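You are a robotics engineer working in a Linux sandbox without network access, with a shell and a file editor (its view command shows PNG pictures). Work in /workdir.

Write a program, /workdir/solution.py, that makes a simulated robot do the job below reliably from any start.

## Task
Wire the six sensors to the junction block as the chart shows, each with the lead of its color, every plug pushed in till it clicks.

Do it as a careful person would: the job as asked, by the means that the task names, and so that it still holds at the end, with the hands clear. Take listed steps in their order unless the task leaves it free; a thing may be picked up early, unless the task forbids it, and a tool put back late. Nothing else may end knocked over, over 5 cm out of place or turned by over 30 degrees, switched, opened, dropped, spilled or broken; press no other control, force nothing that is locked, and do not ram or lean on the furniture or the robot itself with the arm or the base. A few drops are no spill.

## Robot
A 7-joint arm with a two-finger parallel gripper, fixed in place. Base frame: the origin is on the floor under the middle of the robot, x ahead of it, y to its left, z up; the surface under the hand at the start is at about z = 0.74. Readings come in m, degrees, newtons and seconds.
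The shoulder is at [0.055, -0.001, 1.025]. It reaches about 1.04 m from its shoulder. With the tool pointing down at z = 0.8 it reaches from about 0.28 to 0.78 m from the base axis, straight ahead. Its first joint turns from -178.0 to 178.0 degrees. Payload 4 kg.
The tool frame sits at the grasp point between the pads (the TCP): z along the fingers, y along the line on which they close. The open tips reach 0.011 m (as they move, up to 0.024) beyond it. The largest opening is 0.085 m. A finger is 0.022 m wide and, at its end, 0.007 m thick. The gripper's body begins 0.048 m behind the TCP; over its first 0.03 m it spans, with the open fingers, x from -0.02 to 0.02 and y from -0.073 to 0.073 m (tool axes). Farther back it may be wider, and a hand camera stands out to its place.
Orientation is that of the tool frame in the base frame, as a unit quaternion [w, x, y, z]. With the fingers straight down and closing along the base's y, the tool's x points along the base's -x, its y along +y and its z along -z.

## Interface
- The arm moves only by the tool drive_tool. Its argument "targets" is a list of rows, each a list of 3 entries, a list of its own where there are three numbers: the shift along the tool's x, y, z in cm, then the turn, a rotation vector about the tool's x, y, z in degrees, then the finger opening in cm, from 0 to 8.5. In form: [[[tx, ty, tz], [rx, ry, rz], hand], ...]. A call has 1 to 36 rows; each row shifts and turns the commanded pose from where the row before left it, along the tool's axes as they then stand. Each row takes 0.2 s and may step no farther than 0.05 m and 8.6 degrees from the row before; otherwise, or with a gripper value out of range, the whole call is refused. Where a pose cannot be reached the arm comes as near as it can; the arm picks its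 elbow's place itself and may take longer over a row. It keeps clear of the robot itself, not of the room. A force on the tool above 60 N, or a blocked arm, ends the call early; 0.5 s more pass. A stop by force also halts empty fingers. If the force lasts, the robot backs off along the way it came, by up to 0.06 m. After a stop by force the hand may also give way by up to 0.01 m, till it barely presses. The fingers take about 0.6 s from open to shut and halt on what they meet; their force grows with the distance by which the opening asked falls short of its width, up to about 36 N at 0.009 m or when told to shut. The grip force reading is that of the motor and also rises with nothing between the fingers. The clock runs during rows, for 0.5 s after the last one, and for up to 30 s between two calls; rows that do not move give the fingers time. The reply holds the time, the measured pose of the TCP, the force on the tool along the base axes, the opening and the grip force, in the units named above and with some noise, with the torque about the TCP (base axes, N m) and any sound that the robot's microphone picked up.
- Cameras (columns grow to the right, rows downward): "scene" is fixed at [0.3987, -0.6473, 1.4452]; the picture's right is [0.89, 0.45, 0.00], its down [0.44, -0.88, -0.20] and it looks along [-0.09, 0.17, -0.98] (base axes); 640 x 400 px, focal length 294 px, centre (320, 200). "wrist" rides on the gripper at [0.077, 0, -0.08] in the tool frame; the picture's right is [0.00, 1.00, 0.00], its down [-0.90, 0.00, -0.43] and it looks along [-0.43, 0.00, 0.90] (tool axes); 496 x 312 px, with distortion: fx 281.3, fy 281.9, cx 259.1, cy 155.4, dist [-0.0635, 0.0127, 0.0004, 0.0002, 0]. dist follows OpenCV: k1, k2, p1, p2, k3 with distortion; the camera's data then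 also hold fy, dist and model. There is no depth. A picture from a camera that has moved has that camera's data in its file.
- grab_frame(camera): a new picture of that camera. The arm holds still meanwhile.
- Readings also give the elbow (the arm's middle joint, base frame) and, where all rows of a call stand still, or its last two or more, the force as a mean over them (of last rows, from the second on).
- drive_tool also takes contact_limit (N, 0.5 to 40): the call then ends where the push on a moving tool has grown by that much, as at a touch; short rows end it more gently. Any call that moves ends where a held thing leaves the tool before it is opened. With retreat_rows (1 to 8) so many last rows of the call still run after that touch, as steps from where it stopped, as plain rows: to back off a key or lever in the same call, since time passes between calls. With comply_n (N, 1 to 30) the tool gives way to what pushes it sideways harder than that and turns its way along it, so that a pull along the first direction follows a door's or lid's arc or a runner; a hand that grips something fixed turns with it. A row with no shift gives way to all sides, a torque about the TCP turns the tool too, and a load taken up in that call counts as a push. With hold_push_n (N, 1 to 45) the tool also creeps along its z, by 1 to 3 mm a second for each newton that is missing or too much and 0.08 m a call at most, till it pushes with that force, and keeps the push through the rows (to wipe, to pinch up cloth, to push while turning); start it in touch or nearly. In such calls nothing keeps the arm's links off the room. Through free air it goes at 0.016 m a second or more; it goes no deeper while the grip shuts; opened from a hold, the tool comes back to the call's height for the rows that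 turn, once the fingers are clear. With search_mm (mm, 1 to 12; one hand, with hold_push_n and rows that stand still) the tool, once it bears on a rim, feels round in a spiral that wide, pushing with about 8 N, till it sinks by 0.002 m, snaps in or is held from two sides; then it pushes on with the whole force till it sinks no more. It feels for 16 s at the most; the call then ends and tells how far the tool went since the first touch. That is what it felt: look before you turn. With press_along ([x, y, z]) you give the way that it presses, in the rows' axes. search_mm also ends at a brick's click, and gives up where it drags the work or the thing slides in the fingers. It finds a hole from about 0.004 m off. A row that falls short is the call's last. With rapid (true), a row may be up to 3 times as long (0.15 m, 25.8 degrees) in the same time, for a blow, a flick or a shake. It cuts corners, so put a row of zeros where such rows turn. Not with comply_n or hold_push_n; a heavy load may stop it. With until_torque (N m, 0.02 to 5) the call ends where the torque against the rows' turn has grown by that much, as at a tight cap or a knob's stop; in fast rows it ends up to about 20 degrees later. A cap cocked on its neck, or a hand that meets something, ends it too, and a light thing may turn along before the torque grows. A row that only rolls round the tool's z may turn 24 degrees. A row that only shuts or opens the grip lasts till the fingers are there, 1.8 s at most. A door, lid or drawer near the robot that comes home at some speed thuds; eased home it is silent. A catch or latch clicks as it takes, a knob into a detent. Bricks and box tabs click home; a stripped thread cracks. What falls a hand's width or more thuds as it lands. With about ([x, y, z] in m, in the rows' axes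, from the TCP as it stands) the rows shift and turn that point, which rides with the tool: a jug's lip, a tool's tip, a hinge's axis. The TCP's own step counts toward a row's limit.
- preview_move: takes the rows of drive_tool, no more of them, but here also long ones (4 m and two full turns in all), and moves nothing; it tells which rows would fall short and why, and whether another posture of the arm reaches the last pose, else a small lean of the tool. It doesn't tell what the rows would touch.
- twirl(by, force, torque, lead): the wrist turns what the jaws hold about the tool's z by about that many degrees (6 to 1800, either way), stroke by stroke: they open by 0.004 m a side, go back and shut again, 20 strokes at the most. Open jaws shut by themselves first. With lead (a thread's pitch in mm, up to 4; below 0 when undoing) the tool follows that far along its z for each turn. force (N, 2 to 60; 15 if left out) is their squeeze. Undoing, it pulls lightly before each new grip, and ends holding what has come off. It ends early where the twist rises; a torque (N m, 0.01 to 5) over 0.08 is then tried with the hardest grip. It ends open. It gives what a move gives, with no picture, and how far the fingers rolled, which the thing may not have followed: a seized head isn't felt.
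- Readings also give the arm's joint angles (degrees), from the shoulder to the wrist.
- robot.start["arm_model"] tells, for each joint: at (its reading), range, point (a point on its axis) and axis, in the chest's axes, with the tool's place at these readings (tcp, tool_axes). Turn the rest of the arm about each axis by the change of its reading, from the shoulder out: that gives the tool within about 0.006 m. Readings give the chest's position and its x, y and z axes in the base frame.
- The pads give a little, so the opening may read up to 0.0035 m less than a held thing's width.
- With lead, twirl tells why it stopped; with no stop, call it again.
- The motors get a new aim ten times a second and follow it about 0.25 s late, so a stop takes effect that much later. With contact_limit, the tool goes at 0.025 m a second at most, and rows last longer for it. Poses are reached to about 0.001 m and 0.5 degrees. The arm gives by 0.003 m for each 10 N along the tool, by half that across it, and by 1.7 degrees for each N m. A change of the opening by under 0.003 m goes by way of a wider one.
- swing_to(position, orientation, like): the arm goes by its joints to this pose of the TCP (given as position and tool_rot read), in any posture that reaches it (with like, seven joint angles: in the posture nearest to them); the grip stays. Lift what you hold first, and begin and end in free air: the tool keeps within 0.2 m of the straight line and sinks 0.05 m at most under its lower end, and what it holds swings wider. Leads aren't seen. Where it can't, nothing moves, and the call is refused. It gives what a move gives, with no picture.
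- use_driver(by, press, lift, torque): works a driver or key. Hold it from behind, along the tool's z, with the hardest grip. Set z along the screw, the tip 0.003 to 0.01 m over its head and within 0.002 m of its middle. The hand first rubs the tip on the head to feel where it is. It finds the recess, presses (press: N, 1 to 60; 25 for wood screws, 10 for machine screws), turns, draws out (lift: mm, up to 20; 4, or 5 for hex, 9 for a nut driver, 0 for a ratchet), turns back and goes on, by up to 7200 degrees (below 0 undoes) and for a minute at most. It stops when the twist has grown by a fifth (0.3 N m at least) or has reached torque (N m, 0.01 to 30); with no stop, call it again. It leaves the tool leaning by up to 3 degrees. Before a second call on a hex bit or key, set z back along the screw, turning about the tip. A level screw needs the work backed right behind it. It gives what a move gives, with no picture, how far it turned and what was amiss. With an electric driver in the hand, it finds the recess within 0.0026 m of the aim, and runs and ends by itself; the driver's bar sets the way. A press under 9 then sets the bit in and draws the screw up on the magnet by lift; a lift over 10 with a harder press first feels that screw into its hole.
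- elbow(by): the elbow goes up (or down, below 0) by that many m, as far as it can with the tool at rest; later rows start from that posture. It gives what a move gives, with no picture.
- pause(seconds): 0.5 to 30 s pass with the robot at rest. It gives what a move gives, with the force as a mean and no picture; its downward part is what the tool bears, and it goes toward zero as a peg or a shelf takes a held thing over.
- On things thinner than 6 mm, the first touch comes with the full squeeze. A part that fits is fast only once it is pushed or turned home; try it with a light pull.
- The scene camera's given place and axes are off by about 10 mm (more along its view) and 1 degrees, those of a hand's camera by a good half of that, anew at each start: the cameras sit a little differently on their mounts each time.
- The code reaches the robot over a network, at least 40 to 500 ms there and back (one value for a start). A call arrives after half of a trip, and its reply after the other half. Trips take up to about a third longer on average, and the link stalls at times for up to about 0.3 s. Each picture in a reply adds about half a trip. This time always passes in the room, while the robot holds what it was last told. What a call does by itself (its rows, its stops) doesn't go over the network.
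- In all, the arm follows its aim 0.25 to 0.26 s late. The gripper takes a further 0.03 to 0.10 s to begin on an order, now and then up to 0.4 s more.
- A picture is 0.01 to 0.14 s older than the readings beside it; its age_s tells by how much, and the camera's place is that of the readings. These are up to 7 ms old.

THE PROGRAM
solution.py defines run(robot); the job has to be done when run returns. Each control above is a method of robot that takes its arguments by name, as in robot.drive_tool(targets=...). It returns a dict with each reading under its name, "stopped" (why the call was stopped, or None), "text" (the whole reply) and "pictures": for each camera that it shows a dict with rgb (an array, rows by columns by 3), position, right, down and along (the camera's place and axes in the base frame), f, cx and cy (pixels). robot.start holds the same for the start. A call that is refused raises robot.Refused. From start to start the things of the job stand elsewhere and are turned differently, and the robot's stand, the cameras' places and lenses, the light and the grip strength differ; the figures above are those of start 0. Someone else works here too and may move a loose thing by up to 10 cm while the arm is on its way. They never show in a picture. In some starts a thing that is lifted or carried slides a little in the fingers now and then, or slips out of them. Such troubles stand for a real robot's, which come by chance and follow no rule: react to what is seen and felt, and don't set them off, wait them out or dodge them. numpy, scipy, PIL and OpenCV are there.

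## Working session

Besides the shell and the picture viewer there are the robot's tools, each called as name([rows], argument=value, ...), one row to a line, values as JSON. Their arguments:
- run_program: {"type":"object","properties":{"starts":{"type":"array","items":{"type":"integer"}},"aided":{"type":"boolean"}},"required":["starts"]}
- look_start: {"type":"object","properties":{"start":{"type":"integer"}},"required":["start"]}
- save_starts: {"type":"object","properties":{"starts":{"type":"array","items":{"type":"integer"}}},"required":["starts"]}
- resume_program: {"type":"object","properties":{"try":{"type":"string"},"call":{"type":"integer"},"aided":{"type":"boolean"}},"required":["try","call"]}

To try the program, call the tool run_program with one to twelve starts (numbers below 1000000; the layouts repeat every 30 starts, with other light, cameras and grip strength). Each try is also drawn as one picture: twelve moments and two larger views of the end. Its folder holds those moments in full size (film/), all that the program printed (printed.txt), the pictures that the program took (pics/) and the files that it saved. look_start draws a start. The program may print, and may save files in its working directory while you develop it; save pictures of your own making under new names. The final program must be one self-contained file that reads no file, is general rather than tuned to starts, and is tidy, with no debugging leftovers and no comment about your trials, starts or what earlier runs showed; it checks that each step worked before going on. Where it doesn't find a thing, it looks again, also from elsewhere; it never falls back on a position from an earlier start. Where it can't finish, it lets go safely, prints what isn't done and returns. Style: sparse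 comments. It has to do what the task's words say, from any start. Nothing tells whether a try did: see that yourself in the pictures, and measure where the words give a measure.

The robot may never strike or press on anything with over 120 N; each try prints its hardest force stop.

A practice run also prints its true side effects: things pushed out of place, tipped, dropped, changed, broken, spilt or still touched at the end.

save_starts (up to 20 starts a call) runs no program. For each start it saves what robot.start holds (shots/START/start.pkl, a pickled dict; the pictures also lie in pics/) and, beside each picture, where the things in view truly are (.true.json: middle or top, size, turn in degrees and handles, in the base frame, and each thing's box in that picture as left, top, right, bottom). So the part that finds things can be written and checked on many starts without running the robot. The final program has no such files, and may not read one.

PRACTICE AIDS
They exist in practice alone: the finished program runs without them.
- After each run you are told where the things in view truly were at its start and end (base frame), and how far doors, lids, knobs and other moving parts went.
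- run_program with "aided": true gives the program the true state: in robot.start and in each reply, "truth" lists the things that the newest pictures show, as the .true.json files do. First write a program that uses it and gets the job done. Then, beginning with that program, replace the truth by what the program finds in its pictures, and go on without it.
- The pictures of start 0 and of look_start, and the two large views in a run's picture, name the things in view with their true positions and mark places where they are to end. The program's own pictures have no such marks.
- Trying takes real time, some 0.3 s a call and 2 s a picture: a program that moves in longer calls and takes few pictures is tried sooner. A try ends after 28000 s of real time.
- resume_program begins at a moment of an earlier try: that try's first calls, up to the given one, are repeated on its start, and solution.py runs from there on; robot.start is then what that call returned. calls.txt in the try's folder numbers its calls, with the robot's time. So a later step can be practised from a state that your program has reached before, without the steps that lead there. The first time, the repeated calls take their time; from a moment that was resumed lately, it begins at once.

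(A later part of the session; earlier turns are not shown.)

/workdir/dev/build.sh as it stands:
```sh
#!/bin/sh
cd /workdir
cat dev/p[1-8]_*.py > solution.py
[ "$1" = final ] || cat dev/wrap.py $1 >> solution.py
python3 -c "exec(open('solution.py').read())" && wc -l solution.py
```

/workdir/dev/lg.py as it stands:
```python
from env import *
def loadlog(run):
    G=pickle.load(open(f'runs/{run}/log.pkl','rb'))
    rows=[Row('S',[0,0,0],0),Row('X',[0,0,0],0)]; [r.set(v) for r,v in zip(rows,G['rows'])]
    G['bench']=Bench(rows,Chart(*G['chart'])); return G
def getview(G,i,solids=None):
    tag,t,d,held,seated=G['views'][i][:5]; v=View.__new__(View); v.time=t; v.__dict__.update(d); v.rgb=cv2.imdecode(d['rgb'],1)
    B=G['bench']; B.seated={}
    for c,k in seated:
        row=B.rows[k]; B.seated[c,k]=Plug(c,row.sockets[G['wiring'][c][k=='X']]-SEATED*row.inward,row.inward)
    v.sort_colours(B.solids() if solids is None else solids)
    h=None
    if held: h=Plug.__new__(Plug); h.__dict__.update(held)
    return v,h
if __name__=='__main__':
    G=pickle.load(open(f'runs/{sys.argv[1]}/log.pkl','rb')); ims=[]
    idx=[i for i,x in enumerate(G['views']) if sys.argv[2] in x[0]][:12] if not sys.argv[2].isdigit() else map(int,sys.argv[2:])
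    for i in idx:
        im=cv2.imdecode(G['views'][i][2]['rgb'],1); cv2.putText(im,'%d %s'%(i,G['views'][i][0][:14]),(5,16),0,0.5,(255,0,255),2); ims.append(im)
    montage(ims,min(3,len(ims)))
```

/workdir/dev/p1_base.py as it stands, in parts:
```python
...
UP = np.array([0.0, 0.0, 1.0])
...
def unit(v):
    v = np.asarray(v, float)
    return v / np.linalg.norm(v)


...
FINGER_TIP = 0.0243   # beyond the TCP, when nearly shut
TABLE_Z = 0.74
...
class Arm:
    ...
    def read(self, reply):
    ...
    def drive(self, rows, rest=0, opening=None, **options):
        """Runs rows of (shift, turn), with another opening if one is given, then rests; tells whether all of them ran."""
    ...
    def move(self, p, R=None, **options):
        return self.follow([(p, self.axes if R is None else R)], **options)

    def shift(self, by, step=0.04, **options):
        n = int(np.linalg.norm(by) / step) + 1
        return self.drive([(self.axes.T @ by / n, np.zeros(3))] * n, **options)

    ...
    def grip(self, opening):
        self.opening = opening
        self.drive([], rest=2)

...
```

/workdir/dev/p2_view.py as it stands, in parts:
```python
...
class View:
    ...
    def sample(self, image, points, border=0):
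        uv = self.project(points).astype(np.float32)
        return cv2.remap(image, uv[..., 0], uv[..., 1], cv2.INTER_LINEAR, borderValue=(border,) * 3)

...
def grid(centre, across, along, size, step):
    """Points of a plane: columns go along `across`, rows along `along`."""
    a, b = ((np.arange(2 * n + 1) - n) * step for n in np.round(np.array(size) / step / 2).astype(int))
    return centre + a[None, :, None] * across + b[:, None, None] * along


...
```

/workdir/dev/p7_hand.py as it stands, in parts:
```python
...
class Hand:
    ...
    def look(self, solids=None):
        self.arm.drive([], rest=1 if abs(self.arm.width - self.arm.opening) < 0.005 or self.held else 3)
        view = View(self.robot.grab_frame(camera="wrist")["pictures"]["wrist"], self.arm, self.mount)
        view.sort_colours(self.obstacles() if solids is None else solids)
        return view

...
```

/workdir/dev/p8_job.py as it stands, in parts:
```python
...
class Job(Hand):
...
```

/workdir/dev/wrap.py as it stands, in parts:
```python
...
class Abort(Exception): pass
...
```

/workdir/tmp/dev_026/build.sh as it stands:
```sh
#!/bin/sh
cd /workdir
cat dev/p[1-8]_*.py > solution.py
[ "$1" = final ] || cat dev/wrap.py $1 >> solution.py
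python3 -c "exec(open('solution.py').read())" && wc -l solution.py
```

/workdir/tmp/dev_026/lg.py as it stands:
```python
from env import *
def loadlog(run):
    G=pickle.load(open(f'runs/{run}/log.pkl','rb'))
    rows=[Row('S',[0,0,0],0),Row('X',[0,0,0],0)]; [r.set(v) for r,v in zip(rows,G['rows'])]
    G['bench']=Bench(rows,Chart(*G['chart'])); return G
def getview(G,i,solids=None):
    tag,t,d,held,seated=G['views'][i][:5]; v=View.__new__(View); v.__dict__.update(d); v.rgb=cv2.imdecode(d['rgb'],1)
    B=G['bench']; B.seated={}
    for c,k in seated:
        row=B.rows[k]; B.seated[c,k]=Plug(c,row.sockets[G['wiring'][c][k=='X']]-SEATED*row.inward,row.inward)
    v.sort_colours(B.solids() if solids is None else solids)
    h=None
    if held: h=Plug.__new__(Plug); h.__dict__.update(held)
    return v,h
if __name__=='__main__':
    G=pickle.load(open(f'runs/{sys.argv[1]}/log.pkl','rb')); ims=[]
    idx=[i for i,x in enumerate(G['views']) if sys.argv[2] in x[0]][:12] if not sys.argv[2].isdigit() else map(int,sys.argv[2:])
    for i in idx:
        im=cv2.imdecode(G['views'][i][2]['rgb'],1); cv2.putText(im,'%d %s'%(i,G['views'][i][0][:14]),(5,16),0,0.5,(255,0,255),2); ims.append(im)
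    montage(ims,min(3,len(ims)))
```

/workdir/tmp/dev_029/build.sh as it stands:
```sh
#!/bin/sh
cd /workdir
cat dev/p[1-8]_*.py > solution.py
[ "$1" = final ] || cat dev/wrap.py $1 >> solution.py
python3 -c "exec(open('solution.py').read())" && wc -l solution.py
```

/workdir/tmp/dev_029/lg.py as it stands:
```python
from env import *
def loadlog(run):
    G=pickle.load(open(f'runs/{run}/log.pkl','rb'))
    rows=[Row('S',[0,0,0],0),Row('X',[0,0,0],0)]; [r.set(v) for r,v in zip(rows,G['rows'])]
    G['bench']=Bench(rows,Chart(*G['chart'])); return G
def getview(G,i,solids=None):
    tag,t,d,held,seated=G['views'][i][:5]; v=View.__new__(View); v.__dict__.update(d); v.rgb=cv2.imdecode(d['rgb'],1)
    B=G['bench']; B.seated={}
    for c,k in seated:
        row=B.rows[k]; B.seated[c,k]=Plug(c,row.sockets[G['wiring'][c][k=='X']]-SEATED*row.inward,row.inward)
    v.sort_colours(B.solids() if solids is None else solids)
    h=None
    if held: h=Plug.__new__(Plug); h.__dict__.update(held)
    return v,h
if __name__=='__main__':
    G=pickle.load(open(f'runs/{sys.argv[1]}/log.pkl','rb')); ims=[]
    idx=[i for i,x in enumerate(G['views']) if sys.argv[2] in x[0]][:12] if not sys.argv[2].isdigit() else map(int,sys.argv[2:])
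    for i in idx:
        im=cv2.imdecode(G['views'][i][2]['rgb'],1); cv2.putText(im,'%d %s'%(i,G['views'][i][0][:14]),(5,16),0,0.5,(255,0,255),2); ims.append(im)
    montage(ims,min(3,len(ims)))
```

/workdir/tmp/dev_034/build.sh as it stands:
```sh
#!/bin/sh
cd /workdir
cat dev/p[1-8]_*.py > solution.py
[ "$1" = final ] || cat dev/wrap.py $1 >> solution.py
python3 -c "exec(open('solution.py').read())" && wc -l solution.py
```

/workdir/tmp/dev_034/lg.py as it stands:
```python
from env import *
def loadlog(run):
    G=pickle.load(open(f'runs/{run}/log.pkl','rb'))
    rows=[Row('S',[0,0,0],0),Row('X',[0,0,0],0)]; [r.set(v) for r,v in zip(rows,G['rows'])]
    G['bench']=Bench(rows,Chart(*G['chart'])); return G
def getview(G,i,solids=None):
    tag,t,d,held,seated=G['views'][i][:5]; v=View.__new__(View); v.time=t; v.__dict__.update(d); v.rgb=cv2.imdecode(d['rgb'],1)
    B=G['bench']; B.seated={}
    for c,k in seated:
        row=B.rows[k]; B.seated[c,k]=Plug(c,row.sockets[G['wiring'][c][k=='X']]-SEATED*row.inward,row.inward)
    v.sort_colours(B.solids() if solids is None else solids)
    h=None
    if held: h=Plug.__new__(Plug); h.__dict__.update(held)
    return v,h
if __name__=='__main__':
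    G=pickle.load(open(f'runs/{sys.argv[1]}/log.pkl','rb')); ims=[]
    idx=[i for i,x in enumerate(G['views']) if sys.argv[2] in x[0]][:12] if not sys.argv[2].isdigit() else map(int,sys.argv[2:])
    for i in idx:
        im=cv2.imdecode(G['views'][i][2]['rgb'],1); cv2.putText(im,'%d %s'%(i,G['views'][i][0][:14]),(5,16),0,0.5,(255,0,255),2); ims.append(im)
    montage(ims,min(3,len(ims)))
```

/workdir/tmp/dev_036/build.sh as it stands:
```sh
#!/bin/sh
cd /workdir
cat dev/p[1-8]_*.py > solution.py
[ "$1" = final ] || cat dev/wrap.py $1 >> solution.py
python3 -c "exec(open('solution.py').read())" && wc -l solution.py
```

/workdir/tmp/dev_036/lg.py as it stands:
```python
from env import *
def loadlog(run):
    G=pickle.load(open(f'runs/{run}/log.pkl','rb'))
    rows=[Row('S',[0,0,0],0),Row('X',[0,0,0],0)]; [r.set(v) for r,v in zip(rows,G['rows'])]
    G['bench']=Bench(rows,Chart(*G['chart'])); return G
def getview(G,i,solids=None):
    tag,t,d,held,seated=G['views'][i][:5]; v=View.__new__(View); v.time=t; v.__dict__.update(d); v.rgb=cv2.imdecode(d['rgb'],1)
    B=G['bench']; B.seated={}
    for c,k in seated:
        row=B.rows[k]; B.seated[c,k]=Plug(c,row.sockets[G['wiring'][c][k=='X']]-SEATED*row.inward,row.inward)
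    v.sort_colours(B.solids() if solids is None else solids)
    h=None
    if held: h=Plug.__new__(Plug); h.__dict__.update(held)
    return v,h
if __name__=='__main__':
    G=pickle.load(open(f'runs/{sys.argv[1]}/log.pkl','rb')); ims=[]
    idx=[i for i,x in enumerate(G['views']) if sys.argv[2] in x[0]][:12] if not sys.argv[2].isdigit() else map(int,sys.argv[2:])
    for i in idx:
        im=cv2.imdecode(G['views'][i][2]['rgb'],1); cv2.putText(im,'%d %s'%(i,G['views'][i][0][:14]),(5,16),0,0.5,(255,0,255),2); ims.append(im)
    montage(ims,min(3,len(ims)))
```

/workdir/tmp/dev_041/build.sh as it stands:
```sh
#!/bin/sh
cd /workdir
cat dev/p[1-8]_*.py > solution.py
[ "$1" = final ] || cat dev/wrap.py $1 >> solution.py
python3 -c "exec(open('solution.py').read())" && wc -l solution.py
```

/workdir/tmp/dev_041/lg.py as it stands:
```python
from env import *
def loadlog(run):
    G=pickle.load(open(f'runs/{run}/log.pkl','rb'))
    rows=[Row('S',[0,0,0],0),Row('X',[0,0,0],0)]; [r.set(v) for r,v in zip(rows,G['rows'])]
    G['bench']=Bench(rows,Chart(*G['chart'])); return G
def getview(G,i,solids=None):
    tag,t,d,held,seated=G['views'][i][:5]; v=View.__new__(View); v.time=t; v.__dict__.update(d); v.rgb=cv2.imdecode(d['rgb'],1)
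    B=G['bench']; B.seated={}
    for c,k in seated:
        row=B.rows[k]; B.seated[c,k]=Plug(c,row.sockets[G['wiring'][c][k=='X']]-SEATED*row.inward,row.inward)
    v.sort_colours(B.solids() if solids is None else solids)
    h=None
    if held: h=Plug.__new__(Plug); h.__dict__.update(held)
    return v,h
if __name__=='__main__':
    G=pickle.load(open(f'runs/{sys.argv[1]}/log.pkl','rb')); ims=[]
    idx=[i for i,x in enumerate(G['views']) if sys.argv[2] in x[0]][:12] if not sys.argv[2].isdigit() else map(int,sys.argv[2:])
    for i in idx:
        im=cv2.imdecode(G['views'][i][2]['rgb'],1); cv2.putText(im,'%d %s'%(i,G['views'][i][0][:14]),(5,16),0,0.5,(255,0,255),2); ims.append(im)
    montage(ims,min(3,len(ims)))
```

View /workdir/tmp/a.png

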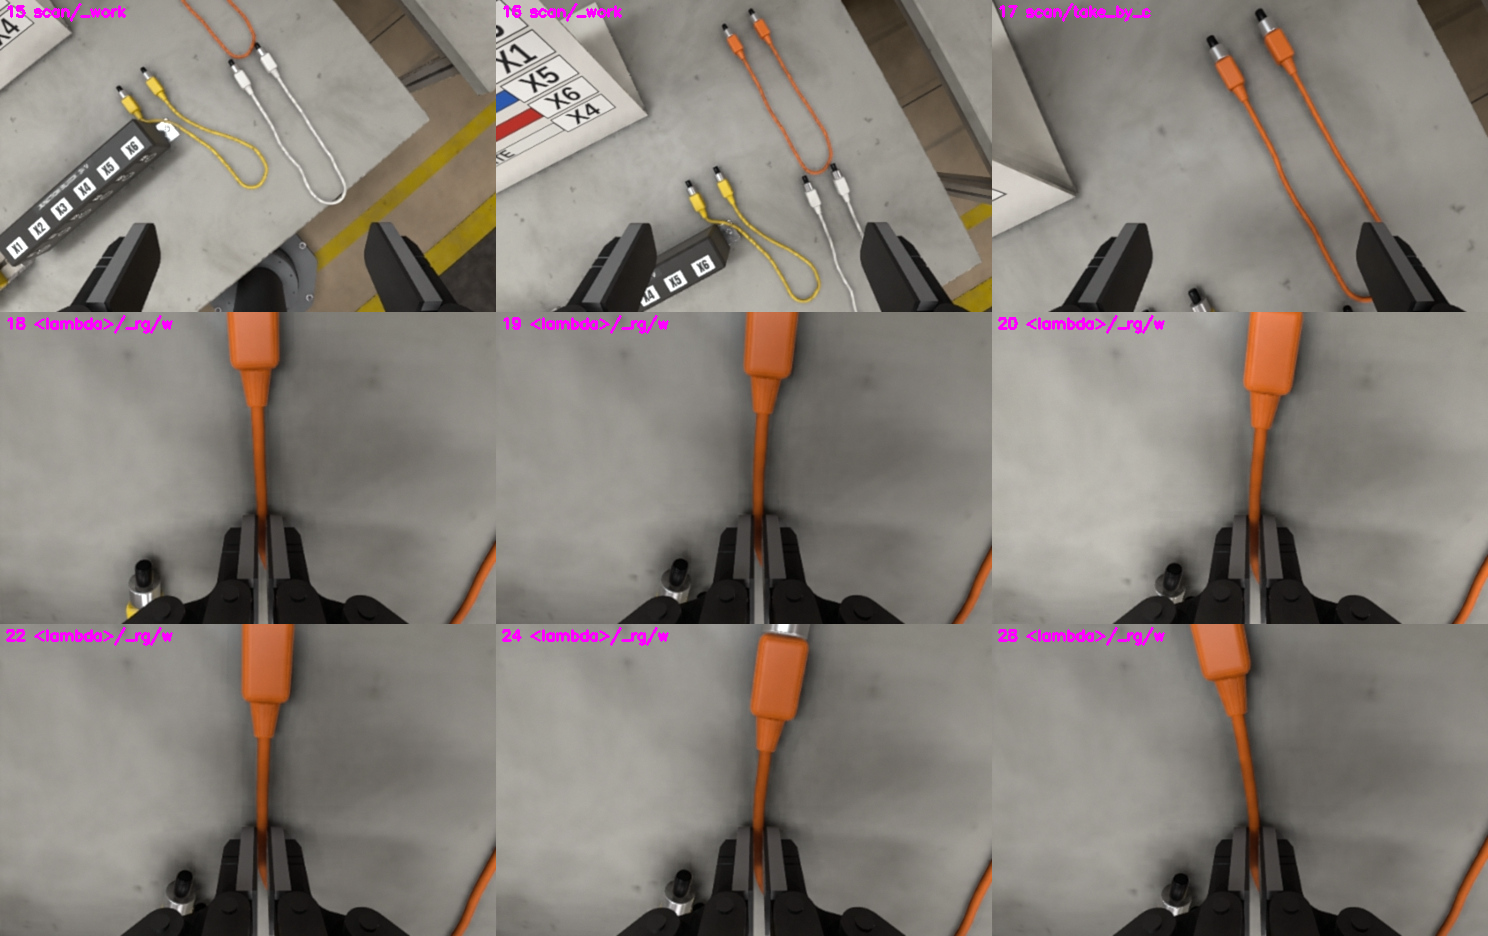

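```bash
cd /workdir; awk '$2>138 && $2<148' runs/042_start241/calls.txt; cat > dev/x_hop.py <<'EOF'
def _work(self):
    arm = self.arm; arm.opening = 0.0
    ahead = unit(arm.axes[:, 0] * [1, 1, 0]); aside = np.cross(UP, ahead)
    def m(tag):
        v = self.look([])
        tip = arm.position + FINGER_TIP * arm.axes[:, 2]; tip[2] = TABLE_Z + 0.012
        pts = grid(tip + 0.04 * ahead, aside, ahead, (0.05, 0.08), 0.001)
        w = (v.sample(v.maps['orange'], pts) > 0.3).sum(1)
        k = np.argmax(w > 11) if (w > 11).any() else -1
        print('%-22s t=%.1f rear at %d mm, w=%.4f hand %.1f' % (tag, arm.reply['time_s'], k, arm.width, 1000 * (arm.position - p0) @ ahead))
    p0 = arm.position
    Z = (np.zeros(3), np.zeros(3))
    def hop(d, wait):
        arm.drive([Z, (arm.axes.T @ ahead * d, np.zeros(3))] + [Z] * wait, rest=1, opening=0.026)
    m('start')
    arm.drive([Z], rest=1, opening=0.026); m('in place')
    arm.drive([Z], rest=1, opening=0.026); m('in place')
    hop(0.03, 0); m('hop30 w0')
    hop(-0.03, 2); m('hop-30 w2')
    hop(0.03, 1); m('hop30 w1')
    hop(-0.03, 2); m('hop-30 w2')
    hop(0.03, 2); m('hop30 w2')
    arm.shift(-0.03 * ahead, step=0.015); m('pull')
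    arm.drive([Z], rest=1, opening=0.026); m('in place')
    arm.shift(-0.03 * ahead, step=0.015); m('pull')
    hop(0.03, 2); m('hop30 w2')
    arm.drive([(arm.axes.T @ ahead * 0.02, np.zeros(3))] + [Z], rest=1, opening=0.026); m('open+hop20 w1')
    raise Abort()
Job.work = _work
EOF
dev/build.sh dev/x_hop.py
```

```text
66 138.8 s drive_tool
67 140.5 s drive_tool
68 143.0 s drive_tool
69 143.7 s drive_tool
70 143.8 s grab_frame
71 145.0 s drive_tool
72 146.8 s drive_tool
73 147.6 s drive_tool
74 147.6 s grab_frame
1953 solution.py
```

resume_program(try="042_start241", call=70)

```text
start 241: the program ran to its end; ended at 178 s after 38 calls; force stops 0; side effects: cw orange lead is still touched; picture: runs/043_start241/film.png
truly, at the start (base frame, m): yellow lead middle [0.12, -0.505, 0.744]; yellow plug middle [0.246, -0.553, 0.747], turned -138.0 degrees; yellow plug middle [0.213, -0.583, 0.747], turned -138.0 degrees; green lead middle [0.791, 0.005, 0.743]; green plug middle [0.904, -0.067, 0.747], turned -132.0 degrees; green plug middle [0.874, -0.1, 0.747], turned -132.0 degrees; orange lead middle [0.145, -0.711, 0.743]; orange plug middle [0.255, -0.787, 0.747], turned -134.0 degrees; orange plug middle [0.224, -0.819, 0.747], turned -134.0 degrees; blue lead middle [0.668, -0.117, 0.744]; blue plug middle [0.692, -0.251, 0.747], turned -177.0 degrees; blue plug middle [0.649, -0.247, 0.747], turned -177.0 degrees; red lead middle [0.72, -0.071, 0.744]; red plug middle [0.832, -0.126, 0.747], turned -133.0 degrees; red plug middle [0.823, -0.166, 0.747], turned -128.0 degrees; white lead middle [-0.013, -0.514, 0.743]
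truly, at the end (base frame, m): yellow lead middle [0.114, -0.501, 0.743]; yellow plug middle [0.24, -0.563, 0.747], turned -143.0 degrees; green lead middle [0.791, 0.005, 0.743]; green plug middle [0.904, -0.067, 0.747], turned -132.0 degrees; green plug middle [0.874, -0.1, 0.747], turned -132.0 degrees; orange lead middle [0.186, -0.675, 0.743]; orange plug middle [0.312, -0.686, 0.747], turned -132.0 degrees; orange plug middle [0.263, -0.815, 0.747], turned -140.0 degrees; blue lead middle [0.668, -0.117, 0.744]; blue plug middle [0.692, -0.251, 0.747], turned -177.0 degrees; blue plug middle [0.649, -0.247, 0.747], turned -177.0 degrees; red lead middle [0.72, -0.071, 0.744]; red plug middle [0.832, -0.126, 0.747], turned -133.0 degrees; red plug middle [0.823, -0.166, 0.747], turned -128.0 degrees; white lead middle [-0.012, -0.516, 0.743]; white plug middle [0.093, -0.604, 0.748], turned -139.0 degrees
start                  t=144.6 rear at 67 mm, w=0.0033 hand 0.0
in place               t=147.3 rear at 70 mm, w=0.0036 hand -0.1
in place               t=149.6 rear at 72 mm, w=0.0034 hand -0.1
hop30 w0               t=152.4 rear at 52 mm, w=0.0038 hand 30.0
hop-30 w2              t=155.8 rear at 61 mm, w=0.0042 hand 0.7
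hop30 w1               t=159.1 rear at 57 mm, w=0.0042 hand 30.6
hop-30 w2              t=162.2 rear at 69 mm, w=0.0042 hand -0.0
hop30 w2               t=165.2 rear at 58 mm, w=0.0042 hand 30.0
pull                   t=167.2 rear at 58 mm, w=0.0042 hand 0.1
in place               t=169.7 rear at 63 mm, w=0.0037 hand 0.0
pull                   t=171.9 rear at 63 mm, w=0.0037 hand -30.3
hop30 w2               t=174.8 rear at 55 mm, w=0.0037 hand -1.0
open+hop20 w1          t=177.6 rear at 49 mm, w=0.0040 hand 20.6
ABORTED
cpu 1 views 13  177.6  []
```

```bash
cd /workdir; python3 - <<'EOF'
s=open('dev/x_hop.py').read()
s=s[:s.index("    m('start')")]+'''    def R(v): return (arm.axes.T @ v, np.zeros(3))
    def over(d, op, wait=1, h=0.012):
        arm.drive([Z, R(h * UP + 0.3 * d * ahead), R(0.7 * d * ahead), R(-h * UP)] + [Z] * wait, rest=1, opening=op)
    m('start')
    arm.grip(0.026); m('open26'); arm.shift(0.02 * ahead); m('fwd20'); arm.shift(-0.02 * ahead); m('back20')
    arm.grip(0.05); m('open50'); arm.grip(0); m('shut')
    arm.drive([Z, R(0.03 * ahead), Z], rest=1, opening=0.05); m('slide30 op50')
    arm.drive([Z, R(-0.03 * ahead), Z], rest=1, opening=0.05); m('slide-30 op50')
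    over(0.03, 0.026); m('over30 op26')
    over(-0.03, 0.026); m('over-30 op26')
    over(0.03, 0.036, 0); m('over30 op36 w0')
    over(-0.03, 0.036); m('over-30 op36')
    arm.shift(-0.03 * ahead, step=0.015); m('pull')
    over(0.03, 0.036); m('over30 op36')
    arm.shift(-0.03 * ahead, step=0.015); m('pull')
    over(0.03, 0.036); m('over30 op36')
    raise Abort()
Job.work = _work
'''
open('dev/x_hop.py','w').write(s)
EOF
dev/build.sh dev/x_hop.py
```

```text
1956 solution.py
```

resume_program(try="042_start241", call=70)

```text
start 241: the program ran to its end; ended at 187 s after 47 calls; force stops 0; side effects: none; picture: runs/044_start241/film.png
truly, at the start (base frame, m): yellow lead middle [0.12, -0.505, 0.744]; yellow plug middle [0.246, -0.553, 0.747], turned -138.0 degrees; yellow plug middle [0.213, -0.583, 0.747], turned -138.0 degrees; green lead middle [0.791, 0.005, 0.743]; green plug middle [0.904, -0.067, 0.747], turned -132.0 degrees; green plug middle [0.874, -0.1, 0.747], turned -132.0 degrees; orange lead middle [0.145, -0.711, 0.743]; orange plug middle [0.255, -0.787, 0.747], turned -134.0 degrees; orange plug middle [0.224, -0.819, 0.747], turned -134.0 degrees; blue lead middle [0.668, -0.117, 0.744]; blue plug middle [0.692, -0.251, 0.747], turned -177.0 degrees; blue plug middle [0.649, -0.247, 0.747], turned -177.0 degrees; red lead middle [0.72, -0.071, 0.744]; red plug middle [0.832, -0.126, 0.747], turned -133.0 degrees; red plug middle [0.823, -0.166, 0.747], turned -128.0 degrees; white lead middle [-0.013, -0.514, 0.743]
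truly, at the end (base frame, m): yellow lead middle [0.117, -0.504, 0.743]; yellow plug middle [0.242, -0.564, 0.747], turned -143.0 degrees; yellow plug middle [0.216, -0.564, 0.747], turned -125.0 degrees; green lead middle [0.791, 0.005, 0.743]; green plug middle [0.904, -0.067, 0.747], turned -132.0 degrees; green plug middle [0.874, -0.1, 0.747], turned -132.0 degrees; orange lead middle [0.323, -0.836, 0.743]; orange plug middle [0.486, -0.886, 0.747], turned -126.0 degrees; blue lead middle [0.668, -0.117, 0.744]; blue plug middle [0.692, -0.251, 0.747], turned -177.0 degrees; blue plug middle [0.649, -0.247, 0.747], turned -177.0 degrees; red lead middle [0.72, -0.071, 0.744]; red plug middle [0.832, -0.126, 0.747], turned -133.0 degrees; red plug middle [0.823, -0.166, 0.747], turned -128.0 degrees; white lead middle [-0.015, -0.515, 0.743]; white plug middle [0.074, -0.613, 0.748], turned -149.0 degrees
start                  t=144.6 rear at 67 mm, w=0.0032 hand 0.0
open26                 t=146.9 rear at 69 mm, w=0.0264 hand 0.0
fwd20                  t=148.6 rear at 61 mm, w=0.0261 hand 19.5
back20                 t=150.4 rear at 71 mm, w=0.0261 hand -0.4
open50                 t=152.5 rear at 51 mm, w=0.0503 hand -0.4
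shut                   t=154.7 rear at 65 mm, w=0.0000 hand -0.4
slide30 op50           t=158.0 rear at 56 mm, w=0.0000 hand 30.0
slide-30 op50          t=161.6 rear at -1 mm, w=0.0000 hand -0.2
over30 op26            t=165.1 rear at -1 mm, w=0.0000 hand 28.9
over-30 op26           t=168.4 rear at -1 mm, w=0.0000 hand -1.1
over30 op36 w0         t=171.8 rear at -1 mm, w=0.0000 hand 29.5
over-30 op36           t=175.7 rear at -1 mm, w=0.0000 hand -0.8
pull                   t=177.8 rear at -1 mm, w=0.0000 hand -29.6
over30 op36            t=181.4 rear at -1 mm, w=0.0000 hand 0.6
pull                   t=183.5 rear at -1 mm, w=0.0000 hand -29.9
over30 op36            t=187.1 rear at -1 mm, w=0.0000 hand -0.5
ABORTED
cpu 1 views 16  187.1  []
```

```bash
cd /workdir; python3 dev/lg.py 044_start241 0 1 2 3 4 6 8 9 15
```

```text
(no output)
```

View /workdir/tmp/a.png

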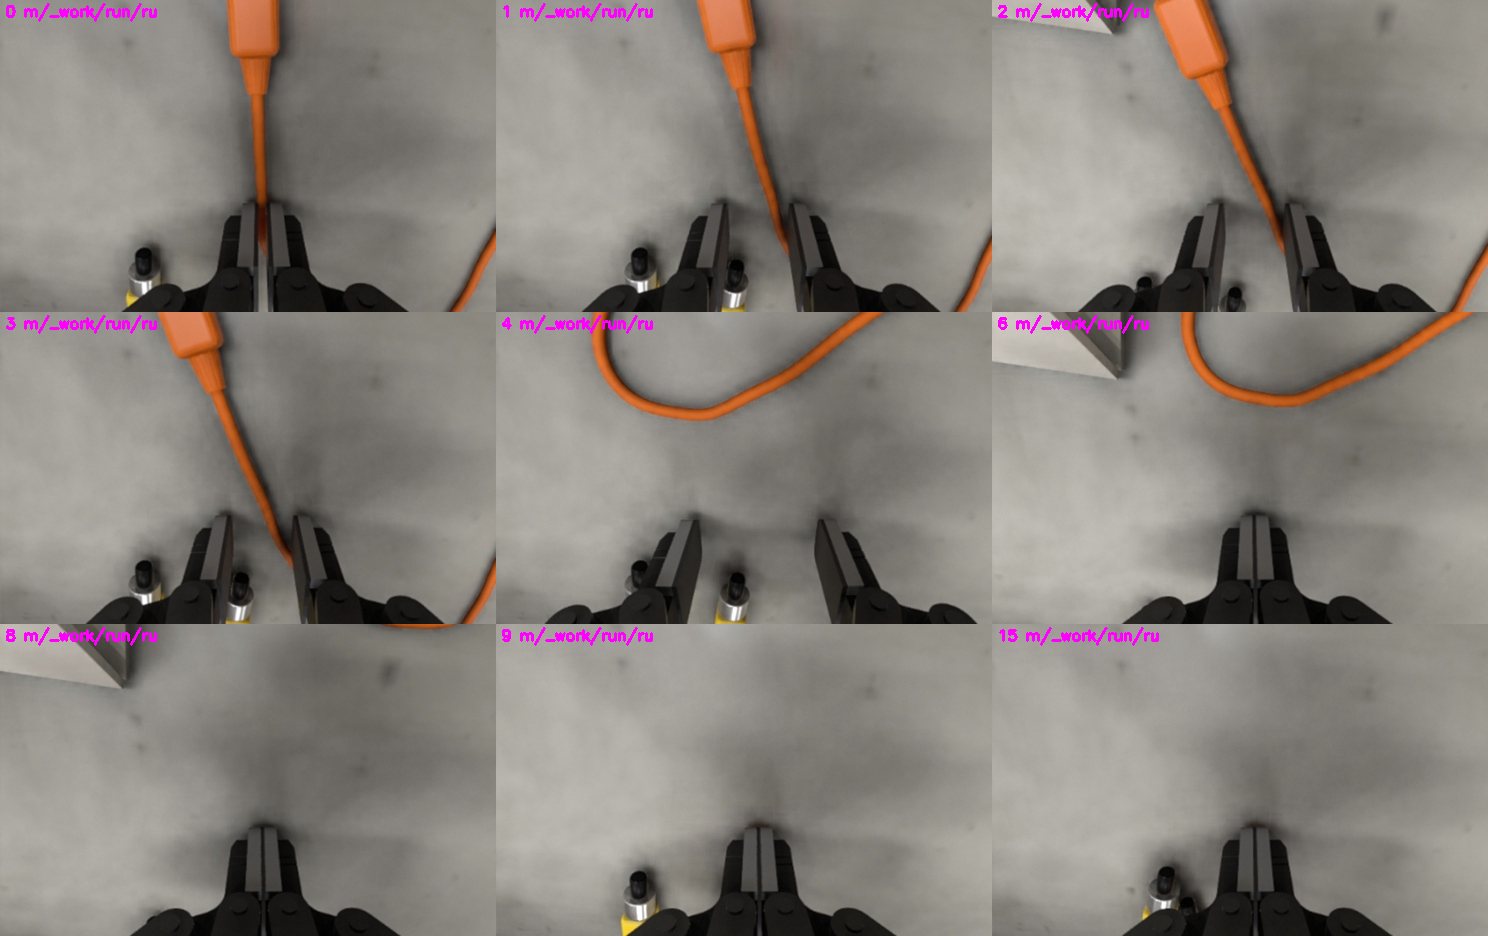

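```bash
cd /workdir; python3 - <<'EOF'
s=open('dev/x_hop.py').read()
s=s[:s.index("    def over(")]+'''    def A(d, op=0.026): arm.drive([Z, R(d * ahead)], rest=1, opening=op, rapid=True)
    def B(d, op=0.026): arm.drive([R(d * ahead), Z], rest=1, opening=op, rapid=True)
    def C(d, op=0.026): arm.drive([R(d * ahead)], rest=1, opening=op, rapid=True)
    def home(): arm.move(p0, step=0.015)
    m('start')
    B(0.04); m('B40'); home(); B(-0.04); m('B-40'); home()
    A(0.04); m('A40'); home(); A(-0.04); m('A-40'); home()
    C(0.04); m('C40'); home(); m('home')
    for i in range(5):
        if arm.width > 0.012: break
        A(0.048); m('A48')
    raise Abort()
Job.work = _work
'''
open('dev/x_hop.py','w').write(s)
EOF
dev/build.sh dev/x_hop.py
```

```text
1952 solution.py
```

resume_program(try="042_start241", call=70)

```text
start 241: the program ran to its end; ended at 180 s after 39 calls; force stops 0; side effects: cw orange lead is still touched; picture: runs/045_start241/film.png
truly, at the start (base frame, m): yellow lead middle [0.12, -0.505, 0.744]; yellow plug middle [0.246, -0.553, 0.747], turned -138.0 degrees; yellow plug middle [0.213, -0.583, 0.747], turned -138.0 degrees; green lead middle [0.791, 0.005, 0.743]; green plug middle [0.904, -0.067, 0.747], turned -132.0 degrees; green plug middle [0.874, -0.1, 0.747], turned -132.0 degrees; orange lead middle [0.145, -0.711, 0.743]; orange plug middle [0.255, -0.787, 0.747], turned -134.0 degrees; orange plug middle [0.224, -0.819, 0.747], turned -134.0 degrees; blue lead middle [0.668, -0.117, 0.744]; blue plug middle [0.692, -0.251, 0.747], turned -177.0 degrees; blue plug middle [0.649, -0.247, 0.747], turned -177.0 degrees; red lead middle [0.72, -0.071, 0.744]; red plug middle [0.832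, -0.126, 0.747], turned -133.0 degrees; red plug middle [0.823, -0.166, 0.747], turned -128.0 degrees; white lead middle [-0.013, -0.514, 0.743]
truly, at the end (base frame, m): yellow lead middle [0.124, -0.521, 0.743]; yellow plug middle [0.243, -0.58, 0.747], turned -144.0 degrees; yellow plug middle [0.217, -0.603, 0.747], turned -137.0 degrees; green lead middle [0.791, 0.005, 0.743]; green plug middle [0.904, -0.067, 0.747], turned -132.0 degrees; green plug middle [0.874, -0.1, 0.747], turned -132.0 degrees; orange lead middle [0.254, -0.708, 0.743]; orange plug middle [0.396, -0.736, 0.747], turned -124.0 degrees; orange plug middle [0.289, -0.861, 0.747], turned -154.0 degrees; blue lead middle [0.668, -0.117, 0.744]; blue plug middle [0.692, -0.251, 0.747], turned -177.0 degrees; blue plug middle [0.649, -0.247, 0.747], turned -177.0 degrees; red lead middle [0.72, -0.071, 0.744]; red plug middle [0.832, -0.126, 0.747], turned -133.0 degrees; red plug middle [0.823, -0.166, 0.747], turned -128.0 degrees; white lead middle [-0.016, -0.52, 0.743]
start                  t=144.6 rear at 67 mm, w=0.0032 hand 0.0
B40                    t=147.1 rear at 62 mm, w=0.0034 hand 41.1
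B-40                   t=150.9 rear at 73 mm, w=0.0034 hand -41.6
A40                    t=154.6 rear at 53 mm, w=0.0034 hand 42.3
A-40                   t=159.0 rear at -1 mm, w=0.0079 hand -41.2
C40                    t=162.3 rear at -1 mm, w=0.0000 hand 38.7
home                   t=164.3 rear at -1 mm, w=0.0000 hand 2.0
A48                    t=167.3 rear at 55 mm, w=0.0041 hand 49.0
A48                    t=170.6 rear at 25 mm, w=0.0035 hand 95.5
A48                    t=173.7 rear at 41 mm, w=0.0042 hand 98.3
A48                    t=176.9 rear at 49 mm, w=0.0039 hand 99.2
A48                    t=180.3 rear at 66 mm, w=0.0034 hand 101.5
ABORTED
cpu 1 views 12  180.3  []
```

```bash
cd /workdir; python3 dev/lg.py 045_start241 "m/"; cp tmp/a.png tmp/b.png; python3 dev/lg.py 042_start240 17 18 19 20 21 22
```

```text
(no output)
```

View /workdir/tmp/b.png

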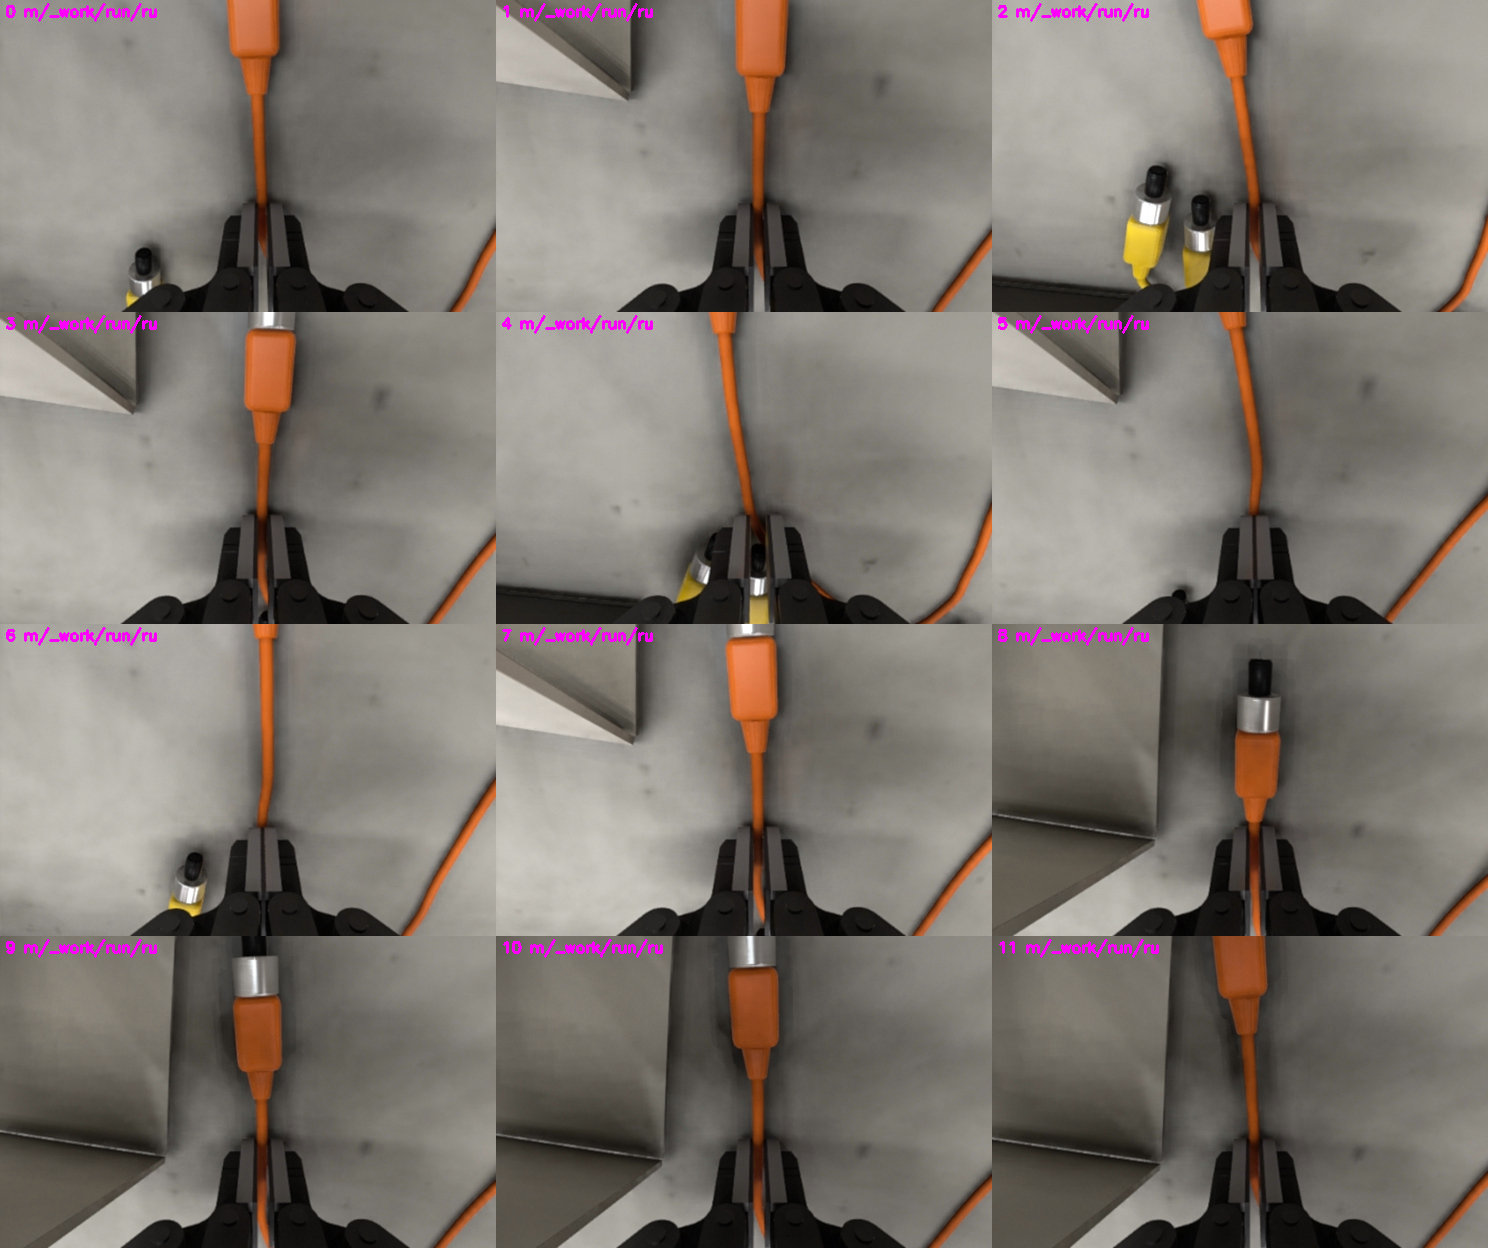

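```bash
cd /workdir; ls; ls dev tmp; wc -l dev/p*.py; cat dev/build.sh
```

```text
dev
mont.py
pics
runs
shots
solution.py
start0
tmp
dev:
build.sh
e1.py
e2.py
e3.py
e4.py
e5.py
e6.py
e7.py
e8.py
e9.py
env.py
landings.py
layouts.py
lg.py
lib0.py
m1.py
m2.py
m3.py
m4.py
m5.py
mkfast.py
mont.py
moves.py
p1_base.py
p2_view.py
p3_rail.py
p4_chart.py
p5_plug.py
p6_bench.py
p7_hand.py
p8_job.py
show.py
show.sh
sub.py
t1.py
t10.py
t11.py
t12.py
t13.py
t14.py
t15.py
t16.py
t17.py
t18.py
t19.py
t2.py
t20.py
t21.py
t22.py
t3.py
t4.py
t5.py
t6.py
t7.py
t8.py
t9.py
top.py
tops.py
toy
wrap.py
x_crawl.py
x_fast.py
x_foot.py
x_hop.py
x_land.py
x_lay.py
x_model.py
x_neck.py
x_short.py
x_switch.py
x_unplug.py
x_walk.py
x_watch.py

tmp:
a.png
b.png
cal0.pkl
dev_026
dev_029
dev_034
dev_036
dev_041
layouts.pkl
ma.png
mb.png
mc.png
o1
o1.txt
o2
o2.txt
v.py
  294 dev/p1_base.py
  163 dev/p2_view.py
  162 dev/p3_rail.py
   93 dev/p4_chart.py
  174 dev/p5_plug.py
  134 dev/p6_bench.py
  249 dev/p7_hand.py
  563 dev/p8_job.py
 1832 total
#!/bin/sh
cd /workdir
cat dev/p[1-8]_*.py > solution.py
[ "$1" = final ] || cat dev/wrap.py $1 >> solution.py
python3 -c "exec(open('solution.py').read())" && wc -l solution.py
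```

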